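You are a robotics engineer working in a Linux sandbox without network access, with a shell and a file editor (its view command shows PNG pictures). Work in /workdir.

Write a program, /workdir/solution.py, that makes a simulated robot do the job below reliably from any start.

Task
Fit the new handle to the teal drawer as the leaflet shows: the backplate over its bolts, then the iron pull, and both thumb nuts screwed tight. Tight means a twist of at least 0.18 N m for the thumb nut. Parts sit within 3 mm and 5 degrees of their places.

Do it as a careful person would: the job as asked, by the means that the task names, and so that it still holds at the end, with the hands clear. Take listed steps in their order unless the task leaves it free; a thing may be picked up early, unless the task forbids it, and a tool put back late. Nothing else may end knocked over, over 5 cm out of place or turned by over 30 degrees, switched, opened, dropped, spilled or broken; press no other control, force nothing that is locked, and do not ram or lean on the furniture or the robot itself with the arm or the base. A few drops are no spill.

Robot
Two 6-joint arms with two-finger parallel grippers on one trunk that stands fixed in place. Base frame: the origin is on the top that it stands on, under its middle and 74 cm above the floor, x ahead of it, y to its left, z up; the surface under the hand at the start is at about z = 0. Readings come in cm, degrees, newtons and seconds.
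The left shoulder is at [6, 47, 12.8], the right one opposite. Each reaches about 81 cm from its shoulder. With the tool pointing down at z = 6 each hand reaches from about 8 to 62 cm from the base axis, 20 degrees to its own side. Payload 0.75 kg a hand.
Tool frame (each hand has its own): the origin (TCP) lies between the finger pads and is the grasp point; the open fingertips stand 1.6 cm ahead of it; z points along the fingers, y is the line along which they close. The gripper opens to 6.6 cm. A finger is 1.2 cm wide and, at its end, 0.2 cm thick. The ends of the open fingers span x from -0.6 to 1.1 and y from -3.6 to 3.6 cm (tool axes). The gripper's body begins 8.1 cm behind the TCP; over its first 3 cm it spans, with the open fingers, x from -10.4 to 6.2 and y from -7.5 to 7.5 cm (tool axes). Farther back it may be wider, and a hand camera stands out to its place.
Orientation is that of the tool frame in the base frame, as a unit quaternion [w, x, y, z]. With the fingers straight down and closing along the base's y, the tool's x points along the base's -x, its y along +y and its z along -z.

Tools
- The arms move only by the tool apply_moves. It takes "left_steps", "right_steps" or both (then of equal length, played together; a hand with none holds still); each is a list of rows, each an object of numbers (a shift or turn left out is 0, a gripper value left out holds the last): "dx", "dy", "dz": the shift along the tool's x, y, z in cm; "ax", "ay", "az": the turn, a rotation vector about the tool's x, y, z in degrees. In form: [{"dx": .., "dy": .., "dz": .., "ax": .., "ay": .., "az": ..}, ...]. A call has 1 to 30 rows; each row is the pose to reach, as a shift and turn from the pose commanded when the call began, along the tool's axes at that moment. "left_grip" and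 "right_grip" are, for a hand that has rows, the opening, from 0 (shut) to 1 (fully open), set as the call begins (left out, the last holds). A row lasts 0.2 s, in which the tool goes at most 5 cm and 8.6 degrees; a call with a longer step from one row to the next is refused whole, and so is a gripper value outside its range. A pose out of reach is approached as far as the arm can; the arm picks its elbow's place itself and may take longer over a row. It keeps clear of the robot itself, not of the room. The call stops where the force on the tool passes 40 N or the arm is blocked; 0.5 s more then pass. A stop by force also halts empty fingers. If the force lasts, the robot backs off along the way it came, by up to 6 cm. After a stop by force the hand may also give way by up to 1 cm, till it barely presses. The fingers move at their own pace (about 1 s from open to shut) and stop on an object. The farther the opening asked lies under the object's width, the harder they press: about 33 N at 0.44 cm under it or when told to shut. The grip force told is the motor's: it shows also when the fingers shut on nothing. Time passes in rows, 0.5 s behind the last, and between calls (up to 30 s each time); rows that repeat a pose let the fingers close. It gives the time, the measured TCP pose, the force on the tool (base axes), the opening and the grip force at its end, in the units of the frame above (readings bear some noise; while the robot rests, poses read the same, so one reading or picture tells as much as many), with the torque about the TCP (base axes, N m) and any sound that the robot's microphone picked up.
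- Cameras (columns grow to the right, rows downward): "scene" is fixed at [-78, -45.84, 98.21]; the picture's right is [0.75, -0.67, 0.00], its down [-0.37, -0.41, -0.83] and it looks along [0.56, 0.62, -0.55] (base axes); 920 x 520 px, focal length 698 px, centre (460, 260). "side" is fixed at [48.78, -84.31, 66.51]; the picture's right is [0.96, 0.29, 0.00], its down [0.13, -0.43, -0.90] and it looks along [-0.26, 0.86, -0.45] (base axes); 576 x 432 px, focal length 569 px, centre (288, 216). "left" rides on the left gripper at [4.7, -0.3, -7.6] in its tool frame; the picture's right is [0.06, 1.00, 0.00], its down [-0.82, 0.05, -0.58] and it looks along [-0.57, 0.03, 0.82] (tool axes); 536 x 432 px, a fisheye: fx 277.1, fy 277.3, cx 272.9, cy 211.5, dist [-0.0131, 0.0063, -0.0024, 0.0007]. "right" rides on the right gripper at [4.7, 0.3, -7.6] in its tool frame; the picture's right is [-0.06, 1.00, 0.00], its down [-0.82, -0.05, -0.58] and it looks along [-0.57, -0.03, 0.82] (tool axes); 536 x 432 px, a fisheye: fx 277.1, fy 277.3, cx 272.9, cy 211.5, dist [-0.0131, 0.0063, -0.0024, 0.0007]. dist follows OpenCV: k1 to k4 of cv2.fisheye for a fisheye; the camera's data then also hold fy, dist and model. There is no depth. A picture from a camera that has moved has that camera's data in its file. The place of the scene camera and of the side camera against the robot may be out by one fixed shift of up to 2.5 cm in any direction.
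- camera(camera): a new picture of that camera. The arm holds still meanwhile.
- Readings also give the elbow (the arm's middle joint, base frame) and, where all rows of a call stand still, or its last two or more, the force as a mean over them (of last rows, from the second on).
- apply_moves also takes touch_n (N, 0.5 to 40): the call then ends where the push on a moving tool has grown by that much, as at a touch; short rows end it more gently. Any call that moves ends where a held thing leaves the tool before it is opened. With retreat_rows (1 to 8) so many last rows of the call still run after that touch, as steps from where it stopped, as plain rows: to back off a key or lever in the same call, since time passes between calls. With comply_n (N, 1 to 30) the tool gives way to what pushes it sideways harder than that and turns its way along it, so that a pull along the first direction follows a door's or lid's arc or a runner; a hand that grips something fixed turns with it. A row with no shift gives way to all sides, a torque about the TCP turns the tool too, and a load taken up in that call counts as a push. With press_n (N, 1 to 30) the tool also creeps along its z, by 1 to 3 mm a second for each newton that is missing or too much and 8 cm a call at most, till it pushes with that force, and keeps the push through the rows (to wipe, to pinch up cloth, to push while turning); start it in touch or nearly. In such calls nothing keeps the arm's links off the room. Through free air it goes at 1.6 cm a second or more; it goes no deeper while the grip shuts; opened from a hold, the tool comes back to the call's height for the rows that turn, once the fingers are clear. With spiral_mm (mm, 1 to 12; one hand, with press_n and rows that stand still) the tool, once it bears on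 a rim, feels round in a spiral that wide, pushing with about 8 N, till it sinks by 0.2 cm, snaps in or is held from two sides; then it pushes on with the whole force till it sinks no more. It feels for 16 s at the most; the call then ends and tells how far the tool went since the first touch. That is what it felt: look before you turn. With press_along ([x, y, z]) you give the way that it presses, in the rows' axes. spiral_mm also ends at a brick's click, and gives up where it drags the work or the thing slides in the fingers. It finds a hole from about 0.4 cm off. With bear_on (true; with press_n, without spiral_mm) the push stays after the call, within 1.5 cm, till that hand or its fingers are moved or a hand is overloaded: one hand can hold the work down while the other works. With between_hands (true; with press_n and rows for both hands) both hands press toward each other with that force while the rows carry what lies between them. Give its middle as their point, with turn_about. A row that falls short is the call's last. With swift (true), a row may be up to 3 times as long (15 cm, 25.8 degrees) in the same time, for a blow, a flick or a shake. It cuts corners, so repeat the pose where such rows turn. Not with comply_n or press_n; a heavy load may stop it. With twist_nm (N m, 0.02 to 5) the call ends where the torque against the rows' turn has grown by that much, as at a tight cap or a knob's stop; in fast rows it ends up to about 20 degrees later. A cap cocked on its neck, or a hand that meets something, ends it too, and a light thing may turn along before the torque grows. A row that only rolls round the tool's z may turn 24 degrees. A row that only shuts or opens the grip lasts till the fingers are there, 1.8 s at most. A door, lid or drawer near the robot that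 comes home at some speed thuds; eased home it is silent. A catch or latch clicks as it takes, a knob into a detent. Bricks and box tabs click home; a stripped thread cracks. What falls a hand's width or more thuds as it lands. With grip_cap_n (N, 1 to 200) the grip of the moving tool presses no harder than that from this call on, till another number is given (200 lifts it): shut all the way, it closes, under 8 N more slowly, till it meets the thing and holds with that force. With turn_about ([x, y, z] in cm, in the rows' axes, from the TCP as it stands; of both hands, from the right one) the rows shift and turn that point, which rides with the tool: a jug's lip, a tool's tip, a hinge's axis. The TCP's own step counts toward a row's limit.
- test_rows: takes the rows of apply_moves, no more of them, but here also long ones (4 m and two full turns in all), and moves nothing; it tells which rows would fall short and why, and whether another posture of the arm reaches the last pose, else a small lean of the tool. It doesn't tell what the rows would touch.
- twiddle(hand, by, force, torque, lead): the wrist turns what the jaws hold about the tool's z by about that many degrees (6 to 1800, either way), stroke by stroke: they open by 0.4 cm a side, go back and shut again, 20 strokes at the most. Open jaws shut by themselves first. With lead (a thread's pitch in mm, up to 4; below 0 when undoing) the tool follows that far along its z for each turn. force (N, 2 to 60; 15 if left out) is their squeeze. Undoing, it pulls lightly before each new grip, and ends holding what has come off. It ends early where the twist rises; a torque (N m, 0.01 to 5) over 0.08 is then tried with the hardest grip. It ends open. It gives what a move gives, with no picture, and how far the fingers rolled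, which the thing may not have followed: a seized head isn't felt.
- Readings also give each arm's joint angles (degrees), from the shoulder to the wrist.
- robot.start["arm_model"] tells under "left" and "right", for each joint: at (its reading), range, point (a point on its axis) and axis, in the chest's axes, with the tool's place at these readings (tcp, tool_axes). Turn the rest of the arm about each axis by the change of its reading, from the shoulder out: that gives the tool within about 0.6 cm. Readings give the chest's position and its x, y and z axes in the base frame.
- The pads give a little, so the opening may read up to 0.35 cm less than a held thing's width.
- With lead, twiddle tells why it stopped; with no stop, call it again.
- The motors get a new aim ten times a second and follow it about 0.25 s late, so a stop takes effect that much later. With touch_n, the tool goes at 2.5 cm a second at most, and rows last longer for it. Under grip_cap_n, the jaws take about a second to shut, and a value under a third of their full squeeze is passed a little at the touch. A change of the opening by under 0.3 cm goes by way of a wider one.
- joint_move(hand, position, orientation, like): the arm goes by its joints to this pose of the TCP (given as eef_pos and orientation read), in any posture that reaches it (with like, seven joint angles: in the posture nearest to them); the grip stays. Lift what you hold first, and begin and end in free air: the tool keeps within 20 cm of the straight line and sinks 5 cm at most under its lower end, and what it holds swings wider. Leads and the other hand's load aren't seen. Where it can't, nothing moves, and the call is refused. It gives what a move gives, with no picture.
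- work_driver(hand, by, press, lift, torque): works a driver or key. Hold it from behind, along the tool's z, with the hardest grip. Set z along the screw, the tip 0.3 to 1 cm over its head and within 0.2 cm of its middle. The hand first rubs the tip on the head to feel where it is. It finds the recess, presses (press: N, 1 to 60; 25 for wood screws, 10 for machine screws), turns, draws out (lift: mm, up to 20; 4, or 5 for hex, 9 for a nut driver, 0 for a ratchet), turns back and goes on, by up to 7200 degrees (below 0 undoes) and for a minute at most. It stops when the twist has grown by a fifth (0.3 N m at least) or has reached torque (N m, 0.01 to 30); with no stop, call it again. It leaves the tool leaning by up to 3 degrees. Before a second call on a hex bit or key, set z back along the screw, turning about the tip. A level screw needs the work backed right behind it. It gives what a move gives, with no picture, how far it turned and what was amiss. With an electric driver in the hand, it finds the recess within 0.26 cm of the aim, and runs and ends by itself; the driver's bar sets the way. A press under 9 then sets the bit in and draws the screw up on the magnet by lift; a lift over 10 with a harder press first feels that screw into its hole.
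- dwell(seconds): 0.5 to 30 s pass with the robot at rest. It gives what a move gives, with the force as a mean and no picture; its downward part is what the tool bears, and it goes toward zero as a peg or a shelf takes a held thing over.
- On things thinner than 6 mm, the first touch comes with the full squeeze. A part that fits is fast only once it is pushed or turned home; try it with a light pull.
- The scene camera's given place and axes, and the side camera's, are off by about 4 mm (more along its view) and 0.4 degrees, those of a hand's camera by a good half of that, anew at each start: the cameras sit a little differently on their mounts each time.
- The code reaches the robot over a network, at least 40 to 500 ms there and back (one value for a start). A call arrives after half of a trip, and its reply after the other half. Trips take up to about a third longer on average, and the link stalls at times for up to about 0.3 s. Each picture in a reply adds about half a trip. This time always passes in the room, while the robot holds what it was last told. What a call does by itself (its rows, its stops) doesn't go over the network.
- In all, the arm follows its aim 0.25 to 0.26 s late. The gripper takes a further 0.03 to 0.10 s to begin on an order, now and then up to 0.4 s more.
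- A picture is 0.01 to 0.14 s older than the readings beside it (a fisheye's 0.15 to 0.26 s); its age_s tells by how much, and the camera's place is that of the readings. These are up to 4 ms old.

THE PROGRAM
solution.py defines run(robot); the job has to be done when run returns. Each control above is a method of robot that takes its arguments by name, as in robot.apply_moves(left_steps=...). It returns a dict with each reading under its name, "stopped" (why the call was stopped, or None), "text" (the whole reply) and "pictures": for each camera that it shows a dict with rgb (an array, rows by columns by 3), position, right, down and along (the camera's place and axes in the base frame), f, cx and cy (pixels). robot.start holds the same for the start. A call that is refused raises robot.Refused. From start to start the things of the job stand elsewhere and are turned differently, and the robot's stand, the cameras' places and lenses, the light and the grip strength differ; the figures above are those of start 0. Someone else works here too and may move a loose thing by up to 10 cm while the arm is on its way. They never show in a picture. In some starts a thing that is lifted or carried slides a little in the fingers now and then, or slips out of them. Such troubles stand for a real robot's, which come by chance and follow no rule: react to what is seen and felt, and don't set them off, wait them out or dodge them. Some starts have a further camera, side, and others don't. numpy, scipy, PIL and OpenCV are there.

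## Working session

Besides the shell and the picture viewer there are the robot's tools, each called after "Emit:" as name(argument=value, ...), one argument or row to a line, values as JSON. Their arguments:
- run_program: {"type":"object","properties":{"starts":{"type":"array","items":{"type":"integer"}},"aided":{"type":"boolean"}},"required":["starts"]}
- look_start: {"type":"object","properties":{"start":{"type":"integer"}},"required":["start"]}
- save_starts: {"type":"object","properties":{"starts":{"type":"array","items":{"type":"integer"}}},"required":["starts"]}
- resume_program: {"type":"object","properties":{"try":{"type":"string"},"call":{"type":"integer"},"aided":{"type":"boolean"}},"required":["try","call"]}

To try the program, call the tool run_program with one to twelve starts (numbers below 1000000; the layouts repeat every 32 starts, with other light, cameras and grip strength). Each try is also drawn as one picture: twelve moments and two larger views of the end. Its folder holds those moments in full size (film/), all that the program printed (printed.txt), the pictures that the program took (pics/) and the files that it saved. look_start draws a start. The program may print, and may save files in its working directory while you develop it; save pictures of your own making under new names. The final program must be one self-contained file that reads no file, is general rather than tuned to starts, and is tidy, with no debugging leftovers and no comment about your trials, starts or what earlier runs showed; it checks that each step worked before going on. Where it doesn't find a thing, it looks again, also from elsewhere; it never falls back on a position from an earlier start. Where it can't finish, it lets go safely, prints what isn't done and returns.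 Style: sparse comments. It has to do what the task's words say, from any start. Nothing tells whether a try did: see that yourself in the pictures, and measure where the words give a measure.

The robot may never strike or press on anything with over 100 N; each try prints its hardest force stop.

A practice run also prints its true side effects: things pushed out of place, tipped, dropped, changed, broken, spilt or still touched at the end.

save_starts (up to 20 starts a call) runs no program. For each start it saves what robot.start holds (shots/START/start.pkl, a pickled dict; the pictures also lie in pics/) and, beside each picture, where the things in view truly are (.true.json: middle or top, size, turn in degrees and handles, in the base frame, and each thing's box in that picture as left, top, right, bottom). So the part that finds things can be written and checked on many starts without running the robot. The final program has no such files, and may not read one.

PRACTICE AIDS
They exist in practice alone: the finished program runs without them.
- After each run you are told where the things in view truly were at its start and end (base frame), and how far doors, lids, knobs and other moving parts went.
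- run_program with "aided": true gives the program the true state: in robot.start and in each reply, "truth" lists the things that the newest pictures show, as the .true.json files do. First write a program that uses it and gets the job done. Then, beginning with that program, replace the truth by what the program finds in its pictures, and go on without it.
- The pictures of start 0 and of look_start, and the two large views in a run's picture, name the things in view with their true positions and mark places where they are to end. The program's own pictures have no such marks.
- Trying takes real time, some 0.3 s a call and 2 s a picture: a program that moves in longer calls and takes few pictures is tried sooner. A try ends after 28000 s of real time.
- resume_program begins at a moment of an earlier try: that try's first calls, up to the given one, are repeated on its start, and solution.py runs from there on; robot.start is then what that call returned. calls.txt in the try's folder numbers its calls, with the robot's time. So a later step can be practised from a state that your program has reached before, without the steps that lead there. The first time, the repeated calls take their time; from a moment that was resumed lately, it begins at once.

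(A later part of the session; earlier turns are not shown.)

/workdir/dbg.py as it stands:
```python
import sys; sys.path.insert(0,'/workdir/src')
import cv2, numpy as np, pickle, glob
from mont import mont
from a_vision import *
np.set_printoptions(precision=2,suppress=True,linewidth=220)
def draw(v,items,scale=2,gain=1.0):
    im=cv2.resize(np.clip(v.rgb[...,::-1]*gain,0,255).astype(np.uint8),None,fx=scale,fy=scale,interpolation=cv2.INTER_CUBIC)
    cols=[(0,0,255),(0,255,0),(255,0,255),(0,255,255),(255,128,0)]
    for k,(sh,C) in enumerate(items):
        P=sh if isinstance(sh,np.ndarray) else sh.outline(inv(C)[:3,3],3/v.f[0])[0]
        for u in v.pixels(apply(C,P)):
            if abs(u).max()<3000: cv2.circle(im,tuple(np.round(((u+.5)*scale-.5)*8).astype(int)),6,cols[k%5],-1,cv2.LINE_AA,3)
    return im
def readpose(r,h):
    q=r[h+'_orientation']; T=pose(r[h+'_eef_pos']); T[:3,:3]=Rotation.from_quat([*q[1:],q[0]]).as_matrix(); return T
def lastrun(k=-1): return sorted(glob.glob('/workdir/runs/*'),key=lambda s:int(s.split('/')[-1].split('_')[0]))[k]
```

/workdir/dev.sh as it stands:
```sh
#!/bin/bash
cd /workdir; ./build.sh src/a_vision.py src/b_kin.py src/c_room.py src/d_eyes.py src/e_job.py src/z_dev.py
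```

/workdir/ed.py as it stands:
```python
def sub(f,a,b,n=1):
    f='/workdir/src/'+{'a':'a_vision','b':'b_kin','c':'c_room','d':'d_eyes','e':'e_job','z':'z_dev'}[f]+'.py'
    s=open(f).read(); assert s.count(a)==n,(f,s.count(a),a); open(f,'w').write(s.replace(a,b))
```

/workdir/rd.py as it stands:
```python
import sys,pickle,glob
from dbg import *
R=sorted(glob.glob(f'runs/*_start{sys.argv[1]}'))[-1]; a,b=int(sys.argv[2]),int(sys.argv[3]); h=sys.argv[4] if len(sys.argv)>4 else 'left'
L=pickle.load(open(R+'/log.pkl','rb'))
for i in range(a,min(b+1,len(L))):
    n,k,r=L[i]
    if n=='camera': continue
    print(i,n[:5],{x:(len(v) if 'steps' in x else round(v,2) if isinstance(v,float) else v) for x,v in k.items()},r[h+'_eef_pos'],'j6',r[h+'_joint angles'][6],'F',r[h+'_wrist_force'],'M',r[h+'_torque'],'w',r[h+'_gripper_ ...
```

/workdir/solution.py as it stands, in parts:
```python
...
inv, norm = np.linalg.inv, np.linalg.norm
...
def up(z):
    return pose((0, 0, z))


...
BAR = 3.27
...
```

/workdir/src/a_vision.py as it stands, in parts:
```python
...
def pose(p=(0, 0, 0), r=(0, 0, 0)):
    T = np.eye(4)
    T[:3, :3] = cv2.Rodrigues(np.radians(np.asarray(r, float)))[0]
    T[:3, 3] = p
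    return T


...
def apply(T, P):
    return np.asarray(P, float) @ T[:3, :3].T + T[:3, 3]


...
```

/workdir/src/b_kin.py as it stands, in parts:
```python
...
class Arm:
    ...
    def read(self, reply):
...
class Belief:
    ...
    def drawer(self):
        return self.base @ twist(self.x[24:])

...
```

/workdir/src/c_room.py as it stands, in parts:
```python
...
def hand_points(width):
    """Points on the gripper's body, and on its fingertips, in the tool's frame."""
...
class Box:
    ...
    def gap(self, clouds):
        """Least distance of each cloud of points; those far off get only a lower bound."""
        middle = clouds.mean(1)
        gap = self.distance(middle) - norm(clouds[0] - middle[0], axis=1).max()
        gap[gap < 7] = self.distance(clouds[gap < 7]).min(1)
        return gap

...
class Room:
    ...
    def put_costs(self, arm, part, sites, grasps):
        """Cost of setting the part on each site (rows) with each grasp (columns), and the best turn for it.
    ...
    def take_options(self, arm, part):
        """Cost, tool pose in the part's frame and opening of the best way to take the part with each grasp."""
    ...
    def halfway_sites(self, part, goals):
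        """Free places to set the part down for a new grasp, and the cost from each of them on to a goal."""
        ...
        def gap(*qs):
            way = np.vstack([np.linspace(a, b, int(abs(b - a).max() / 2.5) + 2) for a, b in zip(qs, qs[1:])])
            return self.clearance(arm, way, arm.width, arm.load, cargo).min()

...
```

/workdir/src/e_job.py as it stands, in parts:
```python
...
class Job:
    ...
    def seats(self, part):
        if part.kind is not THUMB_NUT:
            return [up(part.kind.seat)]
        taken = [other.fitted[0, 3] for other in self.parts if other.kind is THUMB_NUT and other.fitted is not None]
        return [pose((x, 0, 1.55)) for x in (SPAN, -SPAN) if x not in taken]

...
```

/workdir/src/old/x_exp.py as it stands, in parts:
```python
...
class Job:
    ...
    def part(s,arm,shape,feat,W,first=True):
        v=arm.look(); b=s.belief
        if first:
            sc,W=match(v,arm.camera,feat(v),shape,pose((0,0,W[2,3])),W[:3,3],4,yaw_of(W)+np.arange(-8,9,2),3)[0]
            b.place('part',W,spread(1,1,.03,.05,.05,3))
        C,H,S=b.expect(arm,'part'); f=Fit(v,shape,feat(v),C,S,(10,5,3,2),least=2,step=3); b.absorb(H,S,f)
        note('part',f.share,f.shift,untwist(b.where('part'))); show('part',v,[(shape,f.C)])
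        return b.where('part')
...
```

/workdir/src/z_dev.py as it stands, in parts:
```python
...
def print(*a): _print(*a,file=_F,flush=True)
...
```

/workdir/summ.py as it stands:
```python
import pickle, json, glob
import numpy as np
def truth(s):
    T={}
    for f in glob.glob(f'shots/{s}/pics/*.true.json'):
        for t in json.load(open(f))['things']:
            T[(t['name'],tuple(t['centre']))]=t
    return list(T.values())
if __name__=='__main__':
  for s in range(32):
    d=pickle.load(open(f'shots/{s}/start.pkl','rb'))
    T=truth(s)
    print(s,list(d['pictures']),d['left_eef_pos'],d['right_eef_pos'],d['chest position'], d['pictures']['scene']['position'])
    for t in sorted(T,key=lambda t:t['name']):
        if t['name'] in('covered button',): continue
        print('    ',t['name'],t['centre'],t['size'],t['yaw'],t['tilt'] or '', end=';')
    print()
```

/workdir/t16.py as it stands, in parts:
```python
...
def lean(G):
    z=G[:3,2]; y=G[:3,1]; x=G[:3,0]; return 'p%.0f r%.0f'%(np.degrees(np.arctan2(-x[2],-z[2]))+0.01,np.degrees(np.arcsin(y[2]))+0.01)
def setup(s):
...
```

```bash
cd /workdir && cat > t45.py <<'E'
from t16 import *
job=setup(12); room=job.room; p=job.parts[1]; goals=[job.belief.drawer@x for x in job.seats(p)]; job.parts[0].fitted=up(0); job.parts[0].pose=job.belief.drawer
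for yaw in (0,90,180,270):
    p.pose=pose((15,2,0),(0,0,yaw))@p.kind.topples[0]
    S,o=room.halfway_sites(p,goals)
    for arm in job.arms[:1]:
        c,G,w=room.take_options(arm,p); P,e=map(np.array,zip(*map(p.kind.landing,G)))
        for i in np.argsort(c+e)[:7]:
            print(yaw,arm.side,round(c[i],1),round(e[i],1),lean(p.pose@G[i]),w[i],(inv(G[i])@[0,0,BAR,1])[:3],lean(P[i]),(room.put_costs(arm,p,S,P[i][None])[0][:,0]+o).min().round(1),apply(P[i],hand_points(2.6)[0])[:,2].min().round(2))
E
python3 t45.py
```

```text
0 left 12.6 6.2 p0 r18 2.1 [0.25 0.   1.26] p0 r-56 27.1 1.22
0 left 12.7 6.2 p0 r-18 2.1 [0.25 0.   1.26] p0 r56 26.5 1.22
0 left 13.2 6.2 p12 r18 2.1 [ 0.25 -0.    1.39] p12 r-56 30.0 0.89
0 left 13.4 6.2 p12 r-18 2.1 [0.25 0.   1.39] p12 r56 29.7 0.89
0 left 14.5 6.2 p-12 r18 2.6 [-1.22  0.    1.12] p-12 r-56 30.3 0.85
0 left 14.8 6.2 p0 r18 2.1 [1.75 0.   1.26] p0 r-56 28.2 1.22
0 left 14.8 6.2 p0 r18 2.1 [-1.25  0.    1.26] p0 r-56 28.2 1.22
90 left 10.1 23.8 p0 r0 3.6 [0.25 0.   0.87] p0 r4 26.2 5.4
90 left 10.7 23.8 p-12 r0 3.6 [0.25 0.   0.95] p-12 r4 26.2 5.12
90 left 10.7 23.8 p12 r0 3.6 [0.25 0.   1.  ] p12 r4 26.2 5.17
90 left 12.3 23.8 p0 r0 3.6 [1.75 0.   0.87] p0 r4 26.2 5.4
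90 left 12.3 23.8 p0 r0 3.6 [-1.25  0.    0.87] p0 r4 26.2 5.4
90 left 12.6 23.8 p-24 r0 3.6 [0.25 0.   1.01] p-24 r4 26.2 4.72
90 left 12.6 23.8 p24 r0 3.6 [ 0.25 -0.    1.1 ] p24 r4 26.2 4.81
180 left 12.2 6.2 p-12 r18 2.6 [ 0.25 -0.    1.43] p-12 r-56 30.3 0.85
180 left 12.5 6.2 p0 r-18 2.1 [0.25 0.   1.26] p0 r56 27.4 1.22
180 left 12.8 6.2 p0 r18 2.1 [0.25 0.   1.26] p0 r-56 27.1 1.22
180 left 13.4 6.2 p12 r-18 2.1 [0.25 0.   1.39] p12 r56 29.7 0.89
180 left 13.9 6.2 p12 r18 2.1 [ 0.25 -0.    1.39] p12 r-56 30.0 0.89
180 left 14.4 6.2 p-12 r18 2.6 [ 1.72 -0.    1.74] p-12 r-56 30.3 0.85
180 left 14.5 6.2 p-12 r18 2.6 [-1.22  0.    1.12] p-12 r-56 30.3 0.85
270 left 27.7 6.2 p24 r18 2.1 [-1.12  0.    2.13] p24 r-56 37.2 0.37
270 left 10.2 23.8 p0 r0 3.6 [0.25 0.   0.87] p0 r-4 26.2 5.4
270 left 11.3 23.8 p12 r0 3.6 [0.25 0.   1.  ] p12 r-4 26.2 5.17
270 left 12.5 23.8 p0 r0 3.6 [1.75 0.   0.87] p0 r-4 26.2 5.4
270 left 12.5 23.8 p0 r0 3.6 [-1.25  0.    0.87] p0 r-4 26.2 5.4
270 left 13.2 23.8 p12 r0 3.6 [-1.22  0.    1.31] p12 r-4 26.2 5.17
270 left 14.3 23.8 p-12 r0 3.6 [0.25 0.   0.95] p-12 r-4 26.2 5.12
```

```bash
cd /workdir && cat > /tmp/e.py <<'E'
from ed import sub
sub('c','''        sites, cramped = sites[gap > 3], part.toppled * np.maximum(12 - gap[gap > 3], 0)
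''','''        cramped = part.toppled * (np.maximum(14 - gap, 0) + 4 * abs(sites[:, :3, 0] @ part.pose[:3, 0]))
        sites, cramped = sites[gap > 3], cramped[gap > 3]
''')
E
PYTHONPATH=. python3 /tmp/e.py; python3 t43.py "((2,3,24),(1,1,32))"
```

```text
2 3 0 of 24 bad; e.g. ['0 thumb nut 180 [40. -3.] d18.5 | r54 p-36 r0 >p42 r0 t102 [34.  5.] | l33 p44 r0']
1 1 7 of 32 bad; e.g. ['0 pull 99 [36. 22.] d10.3 | l55 p0 r18 >p0 r-56 t25 [34. -2.] | l0 p0 r0']
    2 pull 99 [24. 42.] d21.2 | l71 p-12 r0 >p-12 r4 t95 [ 7. 22.] FAIL
    4 pull 99 [23. 44.] d20.0 FAIL
    7 pull 99 [41. 43.] d32.8 FAIL
    12 pull 99 [38. 37.] d16.9 | l61 p0 r0 >p0 r4 t95 [15.  2.] | l62 p0 r0 >p0 r4 t95 [34. 39.] | l60 p0 r0 >p0 r4 t95 [15.  2.] | l62 p0 r0 >p0 r4 t95 [34. 39.] | l60 p0 r0
    15 pull 99 [23. 16.] d2.1 FAIL
    23 pull 99 [24. 45.] d23.8 FAIL
```

```bash
cd /workdir && grep -H "^cpu" runs/028*/notes.txt | cut -c6-50 | tr '\n' ' '; cat > final.sh <<'E'
#!/bin/bash
cd /workdir; cat src/a_vision.py src/b_kin.py src/c_room.py src/d_eyes.py src/e_job.py | grep -v '#DEV' | grep -v '#LOG' > solution.py; python3 -c "import ast;ast.parse(open('solution.py').read())"; wc -l solution.py
E
chmod +x final.sh; cat > mem.sh <<'E'
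#!/bin/bash
while true; do echo "$(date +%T) $(free -m | awk '/Mem/{print $3}') $(ps -eo rss,pcpu,cmd --sort=-rss | grep -i python | grep -v grep | head -9 | awk '{printf "%d/%d ", $1/1024, $2}')"; sleep 60; done > /workdir/mem.txt
E
chmod +x mem.sh; (setsid nohup ./mem.sh >/dev/null 2>&1 &); ./dev.sh && echo built
```

```text
028_start15/notes.txt:cpu 220 028_start16/notes.txt:cpu 332 028_start18/notes.txt:cpu 322 028_start22/notes.txt:cpu 327 028_start24/notes.txt:cpu 351 028_start26/notes.txt:cpu 310 028_start27/notes.txt:cpu 312 028_start28/notes.txt:cpu 316 028_start30/notes.txt:cpu 303 built
```

Emit:
run_program(
  starts=[4,15,18,19,20,21,23,25],
  aided=true,
)

```text
start 4: the program ran to its end; ended at 728 s after 329 calls; force stops 0; side effects: none; picture: runs/030_start4/film.png
truly, at the start (base frame, cm): painted drawer middle [31.0, 11.9, 8.5], turned -75.0 degrees; enamel backplate middle [40.3, 36.6, 1.6], turned 9.0 degrees; iron pull middle [23.4, 45.8, 2.0], turned -174.0 degrees; thumb nut middle [31.6, -14.8, 0.8], turned -94.0 degrees; thumb nut middle [15.5, 4.5, 0.8], turned -30.0 degrees; wooden rest middle [40.3, 36.6, 0.7], turned -81.0 degrees; covered button middle [31.7, -32.3, 2.1], turned 90.0 degrees; padded ottoman lid middle [34.5, -60.0, 2.5], turned -90.0 degrees; covered button middle [26.1, -32.3, 2.1], turned 90.0 degrees; covered button middle [37.3, -32.3, 2.1], turned 90.0 degrees; covered button middle [31.7, -26.7, 2.1], turned 90.0 degrees; button block middle [34.5, -29.5, 1.1], turned -90.0 degrees; covered button middle [26.1, -26.7, 2.1], turned 90.0 degrees; covered button middle [37.3, -26.7, 2.1], turned 90.0 degrees; covered button middle [42.9, -26.7, 2.1], turned 90.0 degrees; leaflet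 middle [61.9, -60.0, 13.3], turned -90.0 degrees
truly, at the end (base frame, cm): painted drawer middle [30.7, 12.0, 8.5], turned -76.0 degrees; enamel backplate middle [30.7, 12.0, 15.2], turned -76.0 degrees; iron pull middle [30.7, 12.0, 17.4], turned 104.0 degrees; thumb nut middle [28.8, 19.8, 16.7], turned -96.0 degrees; thumb nut middle [32.6, 4.2, 16.7], turned -35.0 degrees; covered button middle [26.1, -32.3, 2.1], turned 90.0 degrees; covered button middle [31.7, -32.3, 2.1], turned 90.0 degrees; covered button middle [37.3, -32.3, 2.1], turned 90.0 degrees; covered button middle [26.1, -26.7, 2.1], turned 90.0 degrees; padded ottoman lid middle [34.5, -60.0, 2.5], turned -90.0 degrees; covered button middle [31.7, -26.7, 2.1], turned 90.0 degrees; wooden rest middle [40.3, 36.6, 0.7], turned -81.0 degrees; button block middle [34.5, -29.5, 1.1], turned -90.0 degrees; covered button middle [37.3, -26.7, 2.1], turned 90.0 degrees; covered button middle [42.9, -26.7, 2.1], turned 90.0 degrees

start 15: the program ran to its end; ended at 789 s after 346 calls; force stops 0; side effects: none; picture: runs/030_start15/film.png
truly, at the start (base frame, cm): painted drawer middle [24.6, 5.4, 8.5], turned -174.0 degrees; enamel backplate middle [34.0, 34.0, 1.6], turned 7.0 degrees; iron pull middle [40.9, 52.9, 2.0], turned 32.0 degrees; thumb nut middle [24.9, -7.3, 0.8], turned -9.0 degrees; thumb nut middle [38.1, 22.5, 0.8], turned -81.0 degrees; wooden rest middle [34.0, 34.0, 0.7], turned -83.0 degrees; padded ottoman lid middle [34.5, -55.0, 2.5], turned -90.0 degrees; covered button middle [31.7, -27.3, 2.1], turned 90.0 degrees; covered button middle [26.1, -27.3, 2.1], turned 90.0 degrees; covered button middle [37.3, -27.3, 2.1], turned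 90.0 degrees; leaflet middle [59.7, 20.8, 13.3], turned -83.0 degrees; button block middle [34.5, -24.5, 1.1], turned -90.0 degrees; covered button middle [31.7, -21.7, 2.1], turned 90.0 degrees; covered button middle [26.1, -21.7, 2.1], turned 90.0 degrees; covered button middle [37.3, -21.7, 2.1], turned 90.0 degrees; leaflet middle [61.9, -55.0, 13.3], turned -90.0 degrees
truly, at the end (base frame, cm): painted drawer middle [24.6, 5.6, 8.5], turned -174.0 degrees; enamel backplate middle [24.7, 5.6, 15.2], turned 6.0 degrees; iron pull middle [24.6, 5.7, 17.4], turned 6.0 degrees; thumb nut middle [16.6, 4.8, 16.7], turned 105.0 degrees; thumb nut middle [32.5, 6.4, 16.7], turned -77.0 degrees; padded ottoman lid middle [34.5, -55.0, 2.5], turned -90.0 degrees; covered button middle [26.1, -27.3, 2.1], turned 90.0 degrees; wooden rest middle [34.0, 34.0, 0.7], turned -83.0 degrees; covered button middle [31.7, -27.3, 2.1], turned 90.0 degrees; covered button middle [37.3, -27.3, 2.1], turned 90.0 degrees; covered button middle [26.1, -21.7, 2.1], turned 90.0 degrees; covered button middle [31.7, -21.7, 2.1], turned 90.0 degrees; button block middle [34.5, -24.5, 1.1], turned -90.0 degrees; covered button middle [37.3, -21.7, 2.1], turned 90.0 degrees; covered button middle [42.9, -21.7, 2.1], turned 90.0 degrees; leaflet middle [61.9, -55.0, 13.3], turned -90.0 degrees

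start 18: the program ran to its end; ended at 719 s after 334 calls; force stops 0; side effects: none; picture: runs/030_start18/film.png
truly, at the start (base frame, cm): painted drawer middle [24.1, 2.4, 8.5], turned 172.0 degrees; enamel backplate middle [23.8, 20.9, 1.6], turned 15.0 degrees; iron pull middle [24.8, 46.5, 2.0], turned 75.0 degrees; thumb nut middle [32.1, -15.8, 0.8], turned -49.0 degrees; thumb nut middle [21.0, -22.4, 0.8], turned -15.0 degrees; wooden rest middle [23.8, 20.9, 0.7], turned -75.0 degrees; leaflet middle [55.9, 8.9, 13.3], turned -86.0 degrees; covered button middle [26.7, -31.7, 2.1], turned 90.0 degrees; covered button middle [32.3, -31.7, 2.1], turned 90.0 degrees; covered button middle [21.1, -31.7, 2.1], turned 90.0 degrees; covered button middle [37.9, -31.7, 2.1], turned 90.0 degrees; button block middle [29.5, -34.5, 1.1], turned -90.0 degrees; covered button middle [26.7, -37.3, 2.1], turned 90.0 degrees; covered button middle [32.3, -37.3, 2.1], turned 90.0 degrees; covered button middle [21.1, -37.3, 2.1], turned 90.0 degrees
truly, at the end (base frame, cm): painted drawer middle [23.7, 1.9, 8.5], turned 174.0 degrees; enamel backplate middle [23.7, 1.9, 15.2], turned -6.0 degrees; iron pull middle [23.7, 1.9, 17.4], turned 174.0 degrees; thumb nut middle [15.7, 2.7, 16.7], turned -66.0 degrees; thumb nut middle [31.6, 1.0, 16.7], turned 166.0 degrees; covered button middle [26.7, -37.3, 2.1], turned 90.0 degrees; covered button middle [32.3, -37.3, 2.1], turned 90.0 degrees; covered button middle [21.1, -37.3, 2.1], turned 90.0 degrees; covered button middle [26.7, -31.7, 2.1], turned 90.0 degrees; covered button middle [32.3, -31.7, 2.1], turned 90.0 degrees; covered button middle [21.1, -31.7, 2.1], turned 90.0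 degrees; button block middle [29.5, -34.5, 1.1], turned -90.0 degrees; covered button middle [37.9, -31.7, 2.1], turned 90.0 degrees; padded ottoman lid middle [29.5, -65.0, 2.5], turned -90.0 degrees; wooden rest middle [23.8, 21.0, 0.7], turned -74.0 degrees; leaflet middle [56.9, -65.0, 13.3], turned -90.0 degrees

start 19: the program ran to its end; ended at 802 s after 441 calls; force stops 0; side effects: none; picture: runs/030_start19/film.png
truly, at the start (base frame, cm): painted drawer middle [30.9, 11.5, 8.5], turned -165.0 degrees; enamel backplate middle [36.9, 28.0, 1.6], turned -3.0 degrees; iron pull middle [22.1, 46.1, 2.0], turned 100.0 degrees; thumb nut middle [17.6, -21.4, 0.8], turned -23.0 degrees; thumb nut middle [29.7, -15.7, 0.8], turned -49.0 degrees; wooden rest middle [36.9, 28.0, 0.7], turned -93.0 degrees; covered button middle [31.7, -37.3, 2.1], turned 90.0 degrees; covered button middle [26.1, -37.3, 2.1], turned 90.0 degrees; covered button middle [37.3, -37.3, 2.1], turned 90.0 degrees; covered button middle [31.7, -31.7, 2.1], turned 90.0 degrees; covered button middle [26.1, -31.7, 2.1], turned 90.0 degrees; button block middle [34.5, -34.5, 1.1], turned -90.0 degrees; covered button middle [37.3, -31.7, 2.1], turned 90.0 degrees; padded ottoman lid middle [34.5, -65.0, 2.5], turned -90.0 degrees; covered button middle [42.9, -31.7, 2.1], turned 90.0 degrees; leaflet middle [61.9, -65.0, 13.3], turned -90.0 degrees
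truly, at the end (base frame, cm): painted drawer middle [30.3, 12.4, 8.5], turned -167.0 degrees; enamel backplate middle [30.3, 12.4, 15.2], turned 13.0 degrees; iron pull middle [30.3, 12.4, 17.4], turned -167.0 degrees; thumb nut middle [38.1, 14.2, 16.7], turned 161.0 degrees; thumb nut middle [22.5, 10.6, 16.7], turned 79.0 degrees; covered button middle [26.1, -37.3, 2.1], turned 90.0 degrees; covered button middle [31.7, -37.3, 2.1], turned 90.0 degrees; covered button middle [37.3, -37.3, 2.1], turned 90.0 degrees; covered button middle [26.1, -31.7, 2.1], turned 90.0 degrees; covered button middle [31.7, -31.7, 2.1], turned 90.0 degrees; button block middle [34.5, -34.5, 1.1], turned -90.0 degrees; covered button middle [37.3, -31.7, 2.1], turned 90.0 degrees; covered button middle [42.9, -31.7, 2.1], turned 90.0 degrees; padded ottoman lid middle [34.5, -65.0, 2.5], turned -90.0 degrees; wooden rest middle [36.9, 28.1, 0.7], turned -93.0 degrees

start 20: the program ran to its end; ended at 1133 s after 448 calls; force stops 4, the hardest at 46 N; side effects: none; picture: runs/030_start20/film.png
truly, at the start (base frame, cm): painted drawer middle [27.2, 2.1, 8.5], turned 89.0 degrees; enamel backplate middle [31.0, 27.6, 1.6], turned -2.0 degrees; iron pull middle [41.6, 6.8, 2.0], turned 84.0 degrees; thumb nut middle [26.5, -18.3, 0.8], turned -96.0 degrees; thumb nut middle [35.6, -20.8, 0.8], turned -37.0 degrees; wooden rest middle [31.0, 27.6, 0.7], turned -92.0 degrees; covered button middle [31.7, -36.7, 2.1], turned 90.0 degrees; covered button middle [26.1, -36.7, 2.1], turned 90.0 degrees; covered button middle [37.3, -36.7, 2.1], turned 90.0 degrees; covered button middle [42.9, -36.7, 2.1], turned 90.0 degrees; button block middle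 [34.5, -39.5, 1.1], turned -90.0 degrees; covered button middle [31.7, -42.3, 2.1], turned 90.0 degrees; leaflet middle [61.5, -5.6, 13.3], turned -92.0 degrees; covered button middle [26.1, -42.3, 2.1], turned 90.0 degrees; covered button middle [37.3, -42.3, 2.1], turned 90.0 degrees
truly, at the end (base frame, cm): painted drawer middle [27.2, 2.1, 8.5], turned 89.0 degrees; enamel backplate middle [27.1, 2.2, 15.2], turned -91.0 degrees; iron pull middle [37.3, 9.6, 0.9], turned 75.0 degrees; thumb nut middle [26.5, -18.3, 0.8], turned -96.0 degrees; thumb nut middle [35.6, -20.8, 0.8], turned -37.0 degrees; covered button middle [26.1, -42.3, 2.1], turned 90.0 degrees; covered button middle [31.7, -42.3, 2.1], turned 90.0 degrees; covered button middle [26.1, -36.7, 2.1], turned 90.0 degrees; covered button middle [31.7, -36.7, 2.1], turned 90.0 degrees; covered button middle [37.3, -42.3, 2.1], turned 90.0 degrees; covered button middle [37.3, -36.7, 2.1], turned 90.0 degrees; button block middle [34.5, -39.5, 1.1], turned -90.0 degrees; covered button middle [42.9, -36.7, 2.1], turned 90.0 degrees; wooden rest middle [31.0, 27.6, 0.7], turned -92.0 degrees; padded ottoman lid middle [34.5, -70.0, 2.5], turned -90.0 degrees

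start 21: the program ran to its end; ended at 681 s after 373 calls; force stops 0; side effects: none; picture: runs/030_start21/film.png
truly, at the start (base frame, cm): painted drawer middle [28.7, 7.1, 8.5], turned -151.0 degrees; enamel backplate middle [33.2, 26.7, 1.6], turned -18.0 degrees; iron pull middle [38.8, 43.0, 2.0], turned -32.0 degrees; thumb nut middle [30.7, -17.1, 0.8], turned -105.0 degrees; thumb nut middle [20.5, -23.7, 0.8], turned 108.0 degrees; wooden rest middle [33.2, 26.7, 0.7], turned -108.0 degrees; leaflet middle [60.2, 6.6, 13.3], turned -84.0 degrees; covered button middle [26.1, -36.7, 2.1], turned 90.0 degrees; covered button middle [31.7, -36.7, 2.1], turned 90.0 degrees; covered button middle [37.3, -36.7, 2.1], turned 90.0 degrees; covered button middle [42.9, -36.7, 2.1], turned 90.0 degrees; button block middle [34.5, -39.5, 1.1], turned -90.0 degrees; covered button middle [26.1, -42.3, 2.1], turned 90.0 degrees; covered button middle [31.7, -42.3, 2.1], turned 90.0 degrees
truly, at the end (base frame, cm): painted drawer middle [28.7, 7.5, 8.5], turned -150.0 degrees; enamel backplate middle [28.8, 7.5, 15.2], turned 30.0 degrees; iron pull middle [28.8, 7.5, 17.4], turned 30.0 degrees; thumb nut middle [21.7, 3.5, 16.7], turned 14.0 degrees; thumb nut middle [35.6, 11.5, 16.7], turned -138.0 degrees; covered button middle [26.1, -42.3, 2.1], turned 90.0 degrees; covered button middle [31.7, -42.3, 2.1], turned 90.0 degrees; covered button middle [26.1, -36.7, 2.1], turned 90.0 degrees; covered button middle [31.7, -36.7, 2.1], turned 90.0 degrees; covered button middle [37.3, -42.3, 2.1], turned 90.0 degrees; covered button middle [37.3, -36.7, 2.1], turned 90.0 degrees; button block middle [34.5, -39.5, 1.1], turned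 -90.0 degrees; covered button middle [42.9, -36.7, 2.1], turned 90.0 degrees; wooden rest middle [33.3, 26.7, 0.7], turned -109.0 degrees; padded ottoman lid middle [34.5, -70.0, 2.5], turned -90.0 degrees

start 23: the program ran to its end; ended at 738 s after 395 calls; force stops 0; side effects: none; picture: runs/030_start23/film.png
truly, at the start (base frame, cm): painted drawer middle [25.0, 8.2, 8.5], turned -90.0 degrees; enamel backplate middle [30.6, 32.2, 1.6], turned -12.0 degrees; iron pull middle [23.7, 47.8, 2.0], turned 133.0 degrees; thumb nut middle [33.8, -0.8, 0.8], turned 171.0 degrees; thumb nut middle [15.3, 15.4, 0.8], turned -109.0 degrees; wooden rest middle [30.6, 32.2, 0.7], turned -102.0 degrees; padded ottoman lid middle [29.5, -60.0, 2.5], turned -90.0 degrees; covered button middle [32.3, -32.3, 2.1], turned 90.0 degrees; covered button middle [26.7, -32.3, 2.1], turned 90.0 degrees; covered button middle [21.1, -32.3, 2.1], turned 90.0 degrees; button block middle [29.5, -29.5, 1.1], turned -90.0 degrees; covered button middle [32.3, -26.7, 2.1], turned 90.0 degrees; covered button middle [26.7, -26.7, 2.1], turned 90.0 degrees; covered button middle [37.9, -26.7, 2.1], turned 90.0 degrees; covered button middle [21.1, -26.7, 2.1], turned 90.0 degrees; leaflet middle [56.9, -60.0, 13.3], turned -90.0 degrees
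truly, at the end (base frame, cm): painted drawer middle [25.0, 8.1, 8.5], turned -91.0 degrees; enamel backplate middle [25.0, 8.1, 15.2], turned -91.0 degrees; iron pull middle [25.1, 8.1, 17.4], turned 89.0 degrees; thumb nut middle [24.8, 0.1, 16.7], turned 114.0 degrees; thumb nut middle [25.1, 16.1, 16.7], turned -108.0 degrees; covered button middle [26.7, -32.3, 2.1], turned 90.0 degrees; covered button middle [32.3, -32.3, 2.1], turned 90.0 degrees; covered button middle [21.1, -32.3, 2.1], turned 90.0 degrees; padded ottoman lid middle [29.5, -60.0, 2.5], turned -90.0 degrees; wooden rest middle [30.4, 31.8, 0.7], turned -102.0 degrees; covered button middle [26.7, -26.7, 2.1], turned 90.0 degrees; button block middle [29.5, -29.5, 1.1], turned -90.0 degrees; covered button middle [32.3, -26.7, 2.1], turned 90.0 degrees; covered button middle [21.1, -26.7, 2.1], turned 90.0 degrees; covered button middle [37.9, -26.7, 2.1], turned 90.0 degrees; leaflet middle [56.9, -60.0, 13.3], turned -90.0 degrees

start 25: the program ran to its end; ended at 632 s after 339 calls; force stops 0; side effects: none; picture: runs/030_start25/film.png
truly, at the start (base frame, cm): painted drawer middle [24.5, 3.3, 8.5], turned -88.0 degrees; enamel backplate middle [19.7, 30.1, 1.6], turned -4.0 degrees; iron pull middle [22.9, 38.6, 2.0], turned -179.0 degrees; thumb nut middle [37.7, -20.2, 0.8], turned -27.0 degrees; thumb nut middle [33.9, 20.3, 0.8], turned 94.0 degrees; covered button middle [32.3, -37.3, 2.1], turned 90.0 degrees; covered button middle [26.7, -37.3, 2.1], turned 90.0 degrees; covered button middle [21.1, -37.3, 2.1], turned 90.0 degrees; wooden rest middle [19.7, 30.1, 0.7], turned -94.0 degrees; covered button middle [32.3, -31.7, 2.1], turned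 90.0 degrees; covered button middle [26.7, -31.7, 2.1], turned 90.0 degrees; button block middle [29.5, -34.5, 1.1], turned -90.0 degrees; covered button middle [37.9, -31.7, 2.1], turned 90.0 degrees; covered button middle [21.1, -31.7, 2.1], turned 90.0 degrees; padded ottoman lid middle [29.5, -65.0, 2.5], turned -90.0 degrees; leaflet middle [56.9, -65.0, 13.3], turned -90.0 degrees
truly, at the end (base frame, cm): painted drawer middle [24.7, 3.4, 8.5], turned -88.0 degrees; enamel backplate middle [24.7, 3.5, 15.2], turned -88.0 degrees; iron pull middle [24.7, 3.4, 17.4], turned 92.0 degrees; thumb nut middle [25.0, -4.6, 16.7], turned -39.0 degrees; thumb nut middle [24.3, 11.4, 16.7], turned -96.0 degrees; covered button middle [26.7, -37.3, 2.1], turned 90.0 degrees; covered button middle [21.1, -37.3, 2.1], turned 90.0 degrees; covered button middle [32.3, -37.3, 2.1], turned 90.0 degrees; covered button middle [26.7, -31.7, 2.1], turned 90.0 degrees; covered button middle [21.1, -31.7, 2.1], turned 90.0 degrees; covered button middle [32.3, -31.7, 2.1], turned 90.0 degrees; button block middle [29.5, -34.5, 1.1], turned -90.0 degrees; covered button middle [37.9, -31.7, 2.1], turned 90.0 degrees; wooden rest middle [19.7, 30.1, 0.7], turned -94.0 degrees; padded ottoman lid middle [29.5, -65.0, 2.5], turned -90.0 degrees; leaflet middle [56.9, -65.0, 13.3], turned -90.0 degrees
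```

```bash
cd /workdir; tail -32 mem.txt | awk 'NR%8==1'; for s in 4 15 18 19 21 23 25; do echo "== $s"; grep -E "\^\^\^|Twist|Stopped|  !|^cpu" runs/030_start$s/notes.txt | cut -c1-160; done; echo == 20; grep -E "\^\^\^|Twist|Stopped|  !|^cpu|plan|grasped|way out|site" runs/030_start20/notes.txt | cut -c1-190
```

```text
== 4
Twist on the thumb nut: 0.34 N m.
189 ^^^ the drawer is not where it was [([31.6, -14.8, 0.8], -94.0, 0), ([32.6, 4.1, 16.7], -35.0, 0)]
Twist on the thumb nut: 0.37 N m.
cpu 26
== 15
Twist on the thumb nut: 0.28 N m.
192 ^^^ the thumb nut is not where it was [([24.9, -7.3, 0.8], -9.0, 0), ([32.6, 6.4, 16.7], -77.0, 0)]
214 ^^^ the thumb nut has moved [([33.4, -12.0, 0.8], -9.0, 0), ([32.6, 6.4, 16.7], -77.0, 0)]
217 ^^^ the thumb nut has moved [([33.4, -12.0, 0.8], -9.0, 0), ([32.6, 6.4, 16.7], -77.0, 0)]
Twist on the thumb nut: 0.34 N m.
cpu 22
== 18
162 ^^^ the thumb nut has rolled off the pads [([15.7, 2.7, 16.8], -171.0, 0), ([21.0, -22.4, 0.8], -15.0, 0)]
Twist on the thumb nut: 0.32 N m.
Twist on the thumb nut: 0.37 N m.
cpu 19
== 19
23 ^^^ the backplate is not in the fingers [([36.2, 28.3, 1.6], -3.0, 0)]
24   ! apply_moves stopped in row 1 (left hand): the held thing left the tool; the commanded pose is now the measured one
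24 ^^^ stopped in row 1 (left hand): the held thing left the tool;  [([36.2, 28.3, 1.6], -3.0, 0)]
67 ^^^ the pull has moved [([20.1, 39.6, 2.0], 98.0, 0)]
Twist on the thumb nut: 0.29 N m.
303   ! apply_moves stopped in row 10 (left hand): the held thing left the tool; the commanded pose is now the measured one
303 ^^^ the thumb nut is not in the fingers [([17.6, -5.5, 0.8], 114.0, 0), ([22.8, 10.2, 16.7], 78.0, 0)]
368 ^^^ the thumb nut has rolled off the pads [([38.0, 14.2, 16.9], 12.0, 0), ([22.4, 10.6, 16.7], 79.0, 0)]
Twist on the thumb nut: 0.31 N m.
cpu 33
== 21
28   ! apply_moves stopped in row 16 (left hand): the held thing left the tool; the commanded pose is now the measured one
28 ^^^ the backplate is not in the fingers [([19.7, 17.6, 0.3], -145.0, 179)]
47   ! apply_moves stopped in row 8 (left hand): the held thing left the tool; the commanded pose is now the measured one
47 ^^^ the backplate is not in the fingers [([17.8, 22.9, 0.2], -128.0, 180)]
89 ^^^ the pull has moved [([31.1, 47.0, 2.0], -32.0, 0)]
Twist on the thumb nut: 0.31 N m.
Twist on the thumb nut: 0.33 N m.
cpu 28
== 23
27   ! apply_moves stopped in row 10 (left hand): the held thing left the tool; the commanded pose is now the measured one
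27 ^^^ the backplate is not in the fingers [([32.8, 37.7, 0.2], -10.0, 0)]
46   ! apply_moves heard: thud | stopped in row 12 (left hand): the held thing left the tool; the commanded pose is now the measured one
46 ^^^ the backplate is not in the fingers [([37.1, 36.4, 0.5], -41.0, 2)]
Twist on the thumb nut: 0.37 N m.
271 ^^^ the thumb nut is not in the fingers [([25.0, -5.1, 15.8], 103.0, 0), ([25.1, 16.2, 16.7], -108.0, 0)]
272   ! apply_moves stopped in row 1 (right hand): the held thing left the tool; the commanded pose is now the measured one
272 ^^^ stopped in row 1 (right hand): the held thing left the tool; [([25.0, -5.1, 15.8], 103.0, 0), ([25.1, 16.2, 16.7], -108.0, 0)]
Twist on the thumb nut: 0.31 N m.
cpu 29
== 25
Twist on the thumb nut: 0.32 N m.
Twist on the thumb nut: 0.26 N m.
cpu 19
== 20
15 plan backplate 0.01 left [ -0.25   0.     1.6    0.    -0.   180.  ] 6.6
25 grasped 3.92 [  -0.42   -0.     -1.57    0.51   -0.51 -179.84]
25 way out [ 0.01 -0.01  3.  ]
26 site [26.78  1.43 14.95 -0.    0.   87.84]
44 plan pull 1.61 left [  -0.2    -0.06    3.54  -18.58   18.58 -176.81] 3.6
50 ^^^ the pull has moved [([36.5, 7.3, 2.0], 68.0, 0)]
50 plan pull 11.31 left [  -0.14   -0.18    3.52  -34.21   52.29 -160.93] 3.6
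61 grasped 1.4 [ -1.31   1.89  -2.72  34.14 -51.16 161.31]
61 way out [2.04 0.54 2.13]
62 site [26.72  1.48 15.35  0.    0.   87.93]
63   ! apply_moves stopped in row 10 (left hand): the held thing left the tool; the commanded pose is now the measured one
63 ^^^ the pull is not in the fingers [([37.3, 9.6, 0.9], 75.0, 99)]
69 ^^^ the pull is not where it was [([37.3, 9.6, 0.9], 75.0, 99)]
131 ^^^ the pull is not where it was [([37.3, 9.6, 0.9], 75.0, 99)]
187 ^^^ the pull is not where it was [([37.3, 9.6, 0.9], 75.0, 99)]
235 ^^^ the pull is not where it was [([37.3, 9.6, 0.9], 75.0, 99)]
274 ^^^ the pull is not where it was [([37.3, 9.6, 0.9], 75.0, 99)]
329 ^^^ the pull is not where it was [([37.3, 9.6, 0.9], 75.0, 99)]
385 ^^^ the pull is not where it was [([37.3, 9.6, 0.9], 75.0, 99)]
442   ! apply_moves stopped in row 8 (left hand): the force on the tool passed its limit at 40 N (the readings are from after the stop); the commanded pose is now the measured one
442 ^^^ stopped in row 8 (left hand): the force on the tool passed i [([37.3, 9.6, 0.9], 75.0, 99)]
443   ! apply_moves stopped in row 5 (left hand): the force on the tool passed its limit at 46 N (the readings are from after the stop); the commanded pose is now the measured one
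443 ^^^ stopped in row 5 (left hand): the force on the tool passed i [([37.3, 9.6, 0.9], 75.0, 99)]
444   ! apply_moves stopped in row 6 (left hand): the force on the tool passed its limit at 42 N (the readings are from after the stop); the commanded pose is now the measured one
444 ^^^ stopped in row 6 (left hand): the force on the tool passed i [([37.3, 9.6, 0.9], 75.0, 99)]
445   ! apply_moves stopped in row 6 (left hand): the force on the tool passed its limit at 43 N (the readings are from after the stop); the commanded pose is now the measured one
445 ^^^ stopped in row 6 (left hand): the force on the tool passed i [([37.3, 9.6, 0.9], 75.0, 99)]
446   ! apply_moves stopped in row 6 (left hand): the arm was blocked (hand on something outside); the commanded pose is now the measured one
446 ^^^ stopped in row 6 (left hand): the arm was blocked (hand on s [([37.3, 9.6, 0.9], 75.0, 99)]
447   ! apply_moves stopped in row 6 (left hand): the arm was blocked (hand on something outside); the commanded pose is now the measured one
447 ^^^ stopped in row 6 (left hand): the arm was blocked (hand on s [([37.3, 9.6, 0.9], 75.0, 99)]
Stopped: the hands keep meeting something.
cpu 211tail: cannot open 'mem.txt' for reading: No such file or directory
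```

```bash
cd /workdir && sed -n '/^61 grasped/,/^131 ^^^/p' runs/030_start20/notes.txt | cut -c1-170 | head -70; sed -n '/^43[5-9]/,$p' runs/030_start20/notes.txt | cut -c1-150 | head -14; ls runs/030_start20/ | grep -E "d0(6|7)"; python3 rd.py 20 438 448 left
```

```text
61 grasped 1.4 [ -1.31   1.89  -2.72  34.14 -51.16 161.31]
61 way out [2.04 0.54 2.13]
62 site [26.72  1.48 15.35  0.    0.   87.93]
63   ! apply_moves stopped in row 10 (left hand): the held thing left the tool; the commanded pose is now the measured one
Trying again: the pull is not in the fingers
63 ^^^ the pull is not in the fingers [([37.3, 9.6, 0.9], 75.0, 99)]
66   cand pull 0.47 0.37 [13.62 19.18 -0.    0.01 -0.01 86.05]
66   cand pull 0.46 0.16 [10.89 10.48  0.   -0.    0.   87.25]
66   cand pull 0.52 0.21 [ 4.5  18.02  1.24 76.07 75.55 64.55]
66   cand pull 0.5 0.25 [ 3.96 10.2   1.25 78.84 71.14 60.76]
66   cand pull 0.6 0.59 [ 38.83   8.47   1.24  66.4  -88.57 -75.62]
66   cand pull 0.51 0.34 [ 14.68  18.06   1.25  74.46 -77.93 -66.56]
69  part pull 0.45 [-0.05 -0.28  0.23  2.58 -0.9   0.64]
69   cand pull 0.63 0.45 [ 38.66   8.57   0.95  66.86 -91.6  -74.2 ]
Trying again: the pull is not where it was
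69 ^^^ the pull is not where it was [([37.3, 9.6, 0.9], 75.0, 99)]
72   cand pull 0.54 0.31 [32.69  2.51  1.24 86.3  57.2  48.82]
72   cand pull 0.45 0.2 [32.38  4.96  1.25 57.33 98.73 84.32]
72   cand pull 0.62 0.42 [ 38.59   8.51   1.25  65.42 -89.85 -76.7 ]
75   cand pull 0.46 0.44 [ 7.4  25.7  -0.   -0.01  0.05 79.85]
75   cand pull 0.45 0.52 [ 0.61 28.4   0.01 -0.01 -0.02 76.19]
75   cand pull 0.57 0.68 [ 39.06   8.49   1.23  66.67 -88.44 -75.43]
75   cand pull 0.47 0.33 [ 15.08  20.27   1.26  76.31 -75.15 -64.18]
79   cand pull 0.48 0.52 [ 3.05  9.37  1.25 78.06 72.4  61.87]
79   cand pull 0.47 0.42 [ 8.44 39.    1.25 99.   -0.68 -0.59]
79   cand pull 0.6 0.53 [ 38.63   8.35   1.25  66.18 -88.81 -75.95]
79   cand pull 0.48 0.25 [ 55.7   17.76   1.25  75.05 -77.06 -65.82]
83   cand pull 0.45 0.29 [35.1   8.39  0.   -0.01 -0.   98.89]
83   cand pull 0.45 0.46 [32.79  2.75  1.25 75.66 76.16 65.06]
83   cand pull 0.62 0.62 [ 38.7    8.33   1.24  66.22 -88.85 -75.9 ]
83   cand thumb nut 0.59 0.81 [ 34.36 -21.63   0.    -0.    -0.    -0.  ]
83  on bolt 0.0 0.0 [0.  0.  1.2 0.  0.  0. ]
83  on bolt 0.0 0.0 [0.  0.  1.2 0.  0.  0. ]
86   cand pull 0.47 0.46 [33.47 59.32 -0.01  0.01 -0.01 68.48]
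86   cand pull 0.46 0.23 [45.48  7.83  1.25 76.71 74.54 63.66]
86   cand pull 0.48 0.31 [ 33.78  52.38   1.25  57.23 -98.83 -84.41]
86  on bolt 0.0 0.0 [0.  0.  1.2 0.  0.  0. ]
86  on bolt 0.0 0.0 [0.  0.  1.2 0.  0.  0. ]
91  drawer 1.0 183 3 0 True [ 0.24  0.42 -0.57  2.6   0.25  1.8 ]
94  drawer 0.98 230 8 0 False [-0.03  0.14  0.05  0.13  0.02  0.22]
94 calibrated right [ 0.75  0.38  0.2  -2.83 -0.56  0.72 -0.22 -0.25  0.19 -0.   -0.07  0.1 ] [27.6   1.9  14.95  0.    0.01 89.11]
97   cand pull 0.5 0.42 [35.69  5.9   0.01  0.02 -0.   78.59]
97   cand pull 0.64 0.67 [ 39.12   8.39   1.26  66.19 -88.96 -76.  ]
97   cand thumb nut 0.78 0.83 [ 35.88 -21.31  -0.    -0.     0.    -0.  ]
97  on bolt 0.0 0.0 [0.  0.  1.2 0.  0.  0. ]
97  on bolt 0.0 0.0 [0.  0.  1.2 0.  0.  0. ]
100   cand pull 0.46 0.39 [ 34.02 -34.47  -0.03   1.8   -0.88  -0.22]
100   cand pull 0.46 0.23 [  3.83 -16.74   1.25  77.12  73.91  63.12]
100   cand pull 0.46 0.48 [ 29.63 -48.39   1.25  98.97  -1.01  -0.82]
100   cand pull 0.46 0.33 [ 32.56 -13.87  16.41  75.61  76.26  65.14]
100   cand thumb nut 0.77 0.8 [ 26.85 -18.66  -0.     0.    -0.01   0.  ]
100   cand thumb nut 0.72 0.83 [ 35.84 -21.13  -0.    -0.    -0.01  -0.  ]
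100  on bolt 0.0 0.0 [0.  0.  1.2 0.  0.  0. ]
100  on bolt 0.0 0.0 [0.  0.  1.2 0.  0.  0. ]
104   cand pull 0.61 0.69 [ 39.59   9.04   1.25  67.09 -87.76 -74.98]
104   cand pull 0.46 0.08 [ 52.14  -2.69   1.25  72.65 -80.53 -68.78]
107   cand pull 0.46 0.26 [11.51 24.88 -0.   -0.   -0.01 87.87]
107   cand pull 0.46 0.22 [11.57 14.01 -0.    0.01  0.02 90.41]
107   cand pull 0.51 0.36 [ 23.99 -21.5    1.25  72.99 -80.05 -68.36]
107   cand pull 0.51 0.44 [ 24.28 -18.84   1.25  72.4  -80.86 -69.07]
110   cand pull 0.46 0.24 [  6.55 -18.69   0.    -0.02   0.02  84.9 ]
110   cand pull 0.46 0.27 [16.03 50.65  0.   -0.    0.   84.08]
110   cand pull 0.48 0.37 [ 2.92  2.91  1.25 75.8  75.96 64.87]
110   cand pull 0.48 0.3 [12.32 44.71  1.25 76.75 74.47 63.61]
110   cand pull 0.49 0.37 [ 24.11 -17.61   1.25  72.96 -80.09 -68.38]
113   cand pull 0.48 0.26 [21.2  13.83  0.   -0.02  0.   89.19]
113   cand pull 0.61 0.3 [12.79 47.29  1.25 75.11 76.97 65.74]
113   cand pull 0.5 0.3 [12.79 44.68  1.25 76.31 75.17 64.2 ]
116   cand pull 0.5 0.46 [ 32.6  -34.32  -0.     0.02   0.01   2.72]
116   cand pull 0.45 0.29 [ 35.96 -34.31   0.     0.03  -0.01   0.45]
437   cand pull 0.46 0.55 [ 35.98   9.53   0.    -0.01  -0.   104.9 ]
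437   cand pull 0.48 0.4 [33.56  4.16  1.25 70.77 83.1  70.98]
437   cand pull 0.61 0.7 [ 39.27   8.93   1.26  66.91 -88.04 -75.21]
437   cand pull 0.46 0.39 [ 31.75 -10.71  16.4   98.98   1.     0.83]
437   cand pull 0.45 0.51 [ 31.63 -10.96  16.45 102.4   -2.04  -1.53]
440   cand pull 0.48 0.38 [33.96 61.07  0.   -0.    0.   68.07]
440   cand pull 0.46 0.39 [ 11.68 -17.74   0.    -0.     0.    88.29]
440   cand pull 0.47 0.34 [  4.3  -11.47   1.25  77.26  73.69  62.94]
440   cand pull 0.45 0.2 [ 3.08  7.81  1.25 76.31 75.17 64.2 ]
440   cand pull 0.49 0.35 [ 34.31  54.08   1.25  57.75 -98.29 -83.95]
442   ! apply_moves stopped in row 8 (left hand): the force on the tool passed its limit at 40 N (the readings are from after the stop); the commanded
Trying again: stopped in row 8 (left hand): the force on the tool passed its limit at 40 N (the readings are from after the stop); the commanded pose 
442 ^^^ stopped in row 8 (left hand): the force on the tool passed i [([37.3, 9.6, 0.9], 75.0, 99)]
443   ! apply_moves stopped in row 5 (left hand): the force on the tool passed its limit at 46 N (the readings are from after the stop); the commanded
d066_027_search.jpg
d069_028_part.jpg
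d069_029_search.jpg
d072_030_search.jpg
d075_031_search.jpg
d079_032_search.jpg
438 apply {'left_steps': 12, 'left_grip': 1.0} [17.4, 24.7, 33.23] j6 67.2 F [4.0, -6.3, 5.3] M [-0.27, -0.07, -0.04] w 6.61 0.0
439 dwell {'seconds': 0.5} [17.39, 24.72, 33.21] j6 67.2 F [3.1, -5.4, 4.1] M [-0.2, -0.03, -0.05] w 6.61 0.0
441 apply {'left_steps': 12, 'left_grip': 1.0} [37.23, 40.05, 21.47] j6 11.3 F [1.3, 0.3, 3.6] M [0.0, 0.28, 0.01] w 6.61 0.1
442 apply {'left_steps': 11, 'left_grip': 1.0} [39.5, 49.22, 16.55] j6 -11.6 F [-3.4, -2.1, -1.9] M [-0.03, -0.28, 0.01] w 6.58 0.1
443 apply {'left_steps': 9, 'left_grip': 1.0} [39.79, 49.16, 16.22] j6 -12.5 F [2.1, -0.7, -0.7] M [-0.03, -0.23, 0.03] w 6.02 0.1
444 apply {'left_steps': 9, 'left_grip': 1.0} [39.83, 49.03, 14.8] j6 -18.5 F [5.8, -2.2, 0.0] M [-0.06, 0.26, 0.04] w 6.22 0.0
445 apply {'left_steps': 9, 'left_grip': 1.0} [39.79, 48.81, 14.29] j6 -21.0 F [-1.2, -1.1, -2.9] M [0.0, -0.27, 0.02] w 6.58 0.0
446 apply {'left_steps': 9, 'left_grip': 1.0} [39.84, 48.8, 14.07] j6 -22.2 F [2.4, 0.0, 0.9] M [-0.01, 0.04, -0.02] w 6.58 0.1
447 apply {'left_steps': 9, 'left_grip': 1.0} [39.83, 48.8, 13.86] j6 -23.2 F [1.5, -1.2, 2.2] M [0.17, 0.03, 0.05] w 6.58 0.0
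448 apply {'left_steps': 12} [26.57, 45.51, 33.16] j6 8.4 F [-0.6, 0.7, -5.5] M [-0.06, -0.29, -0.07] w 6.61 0.1
```

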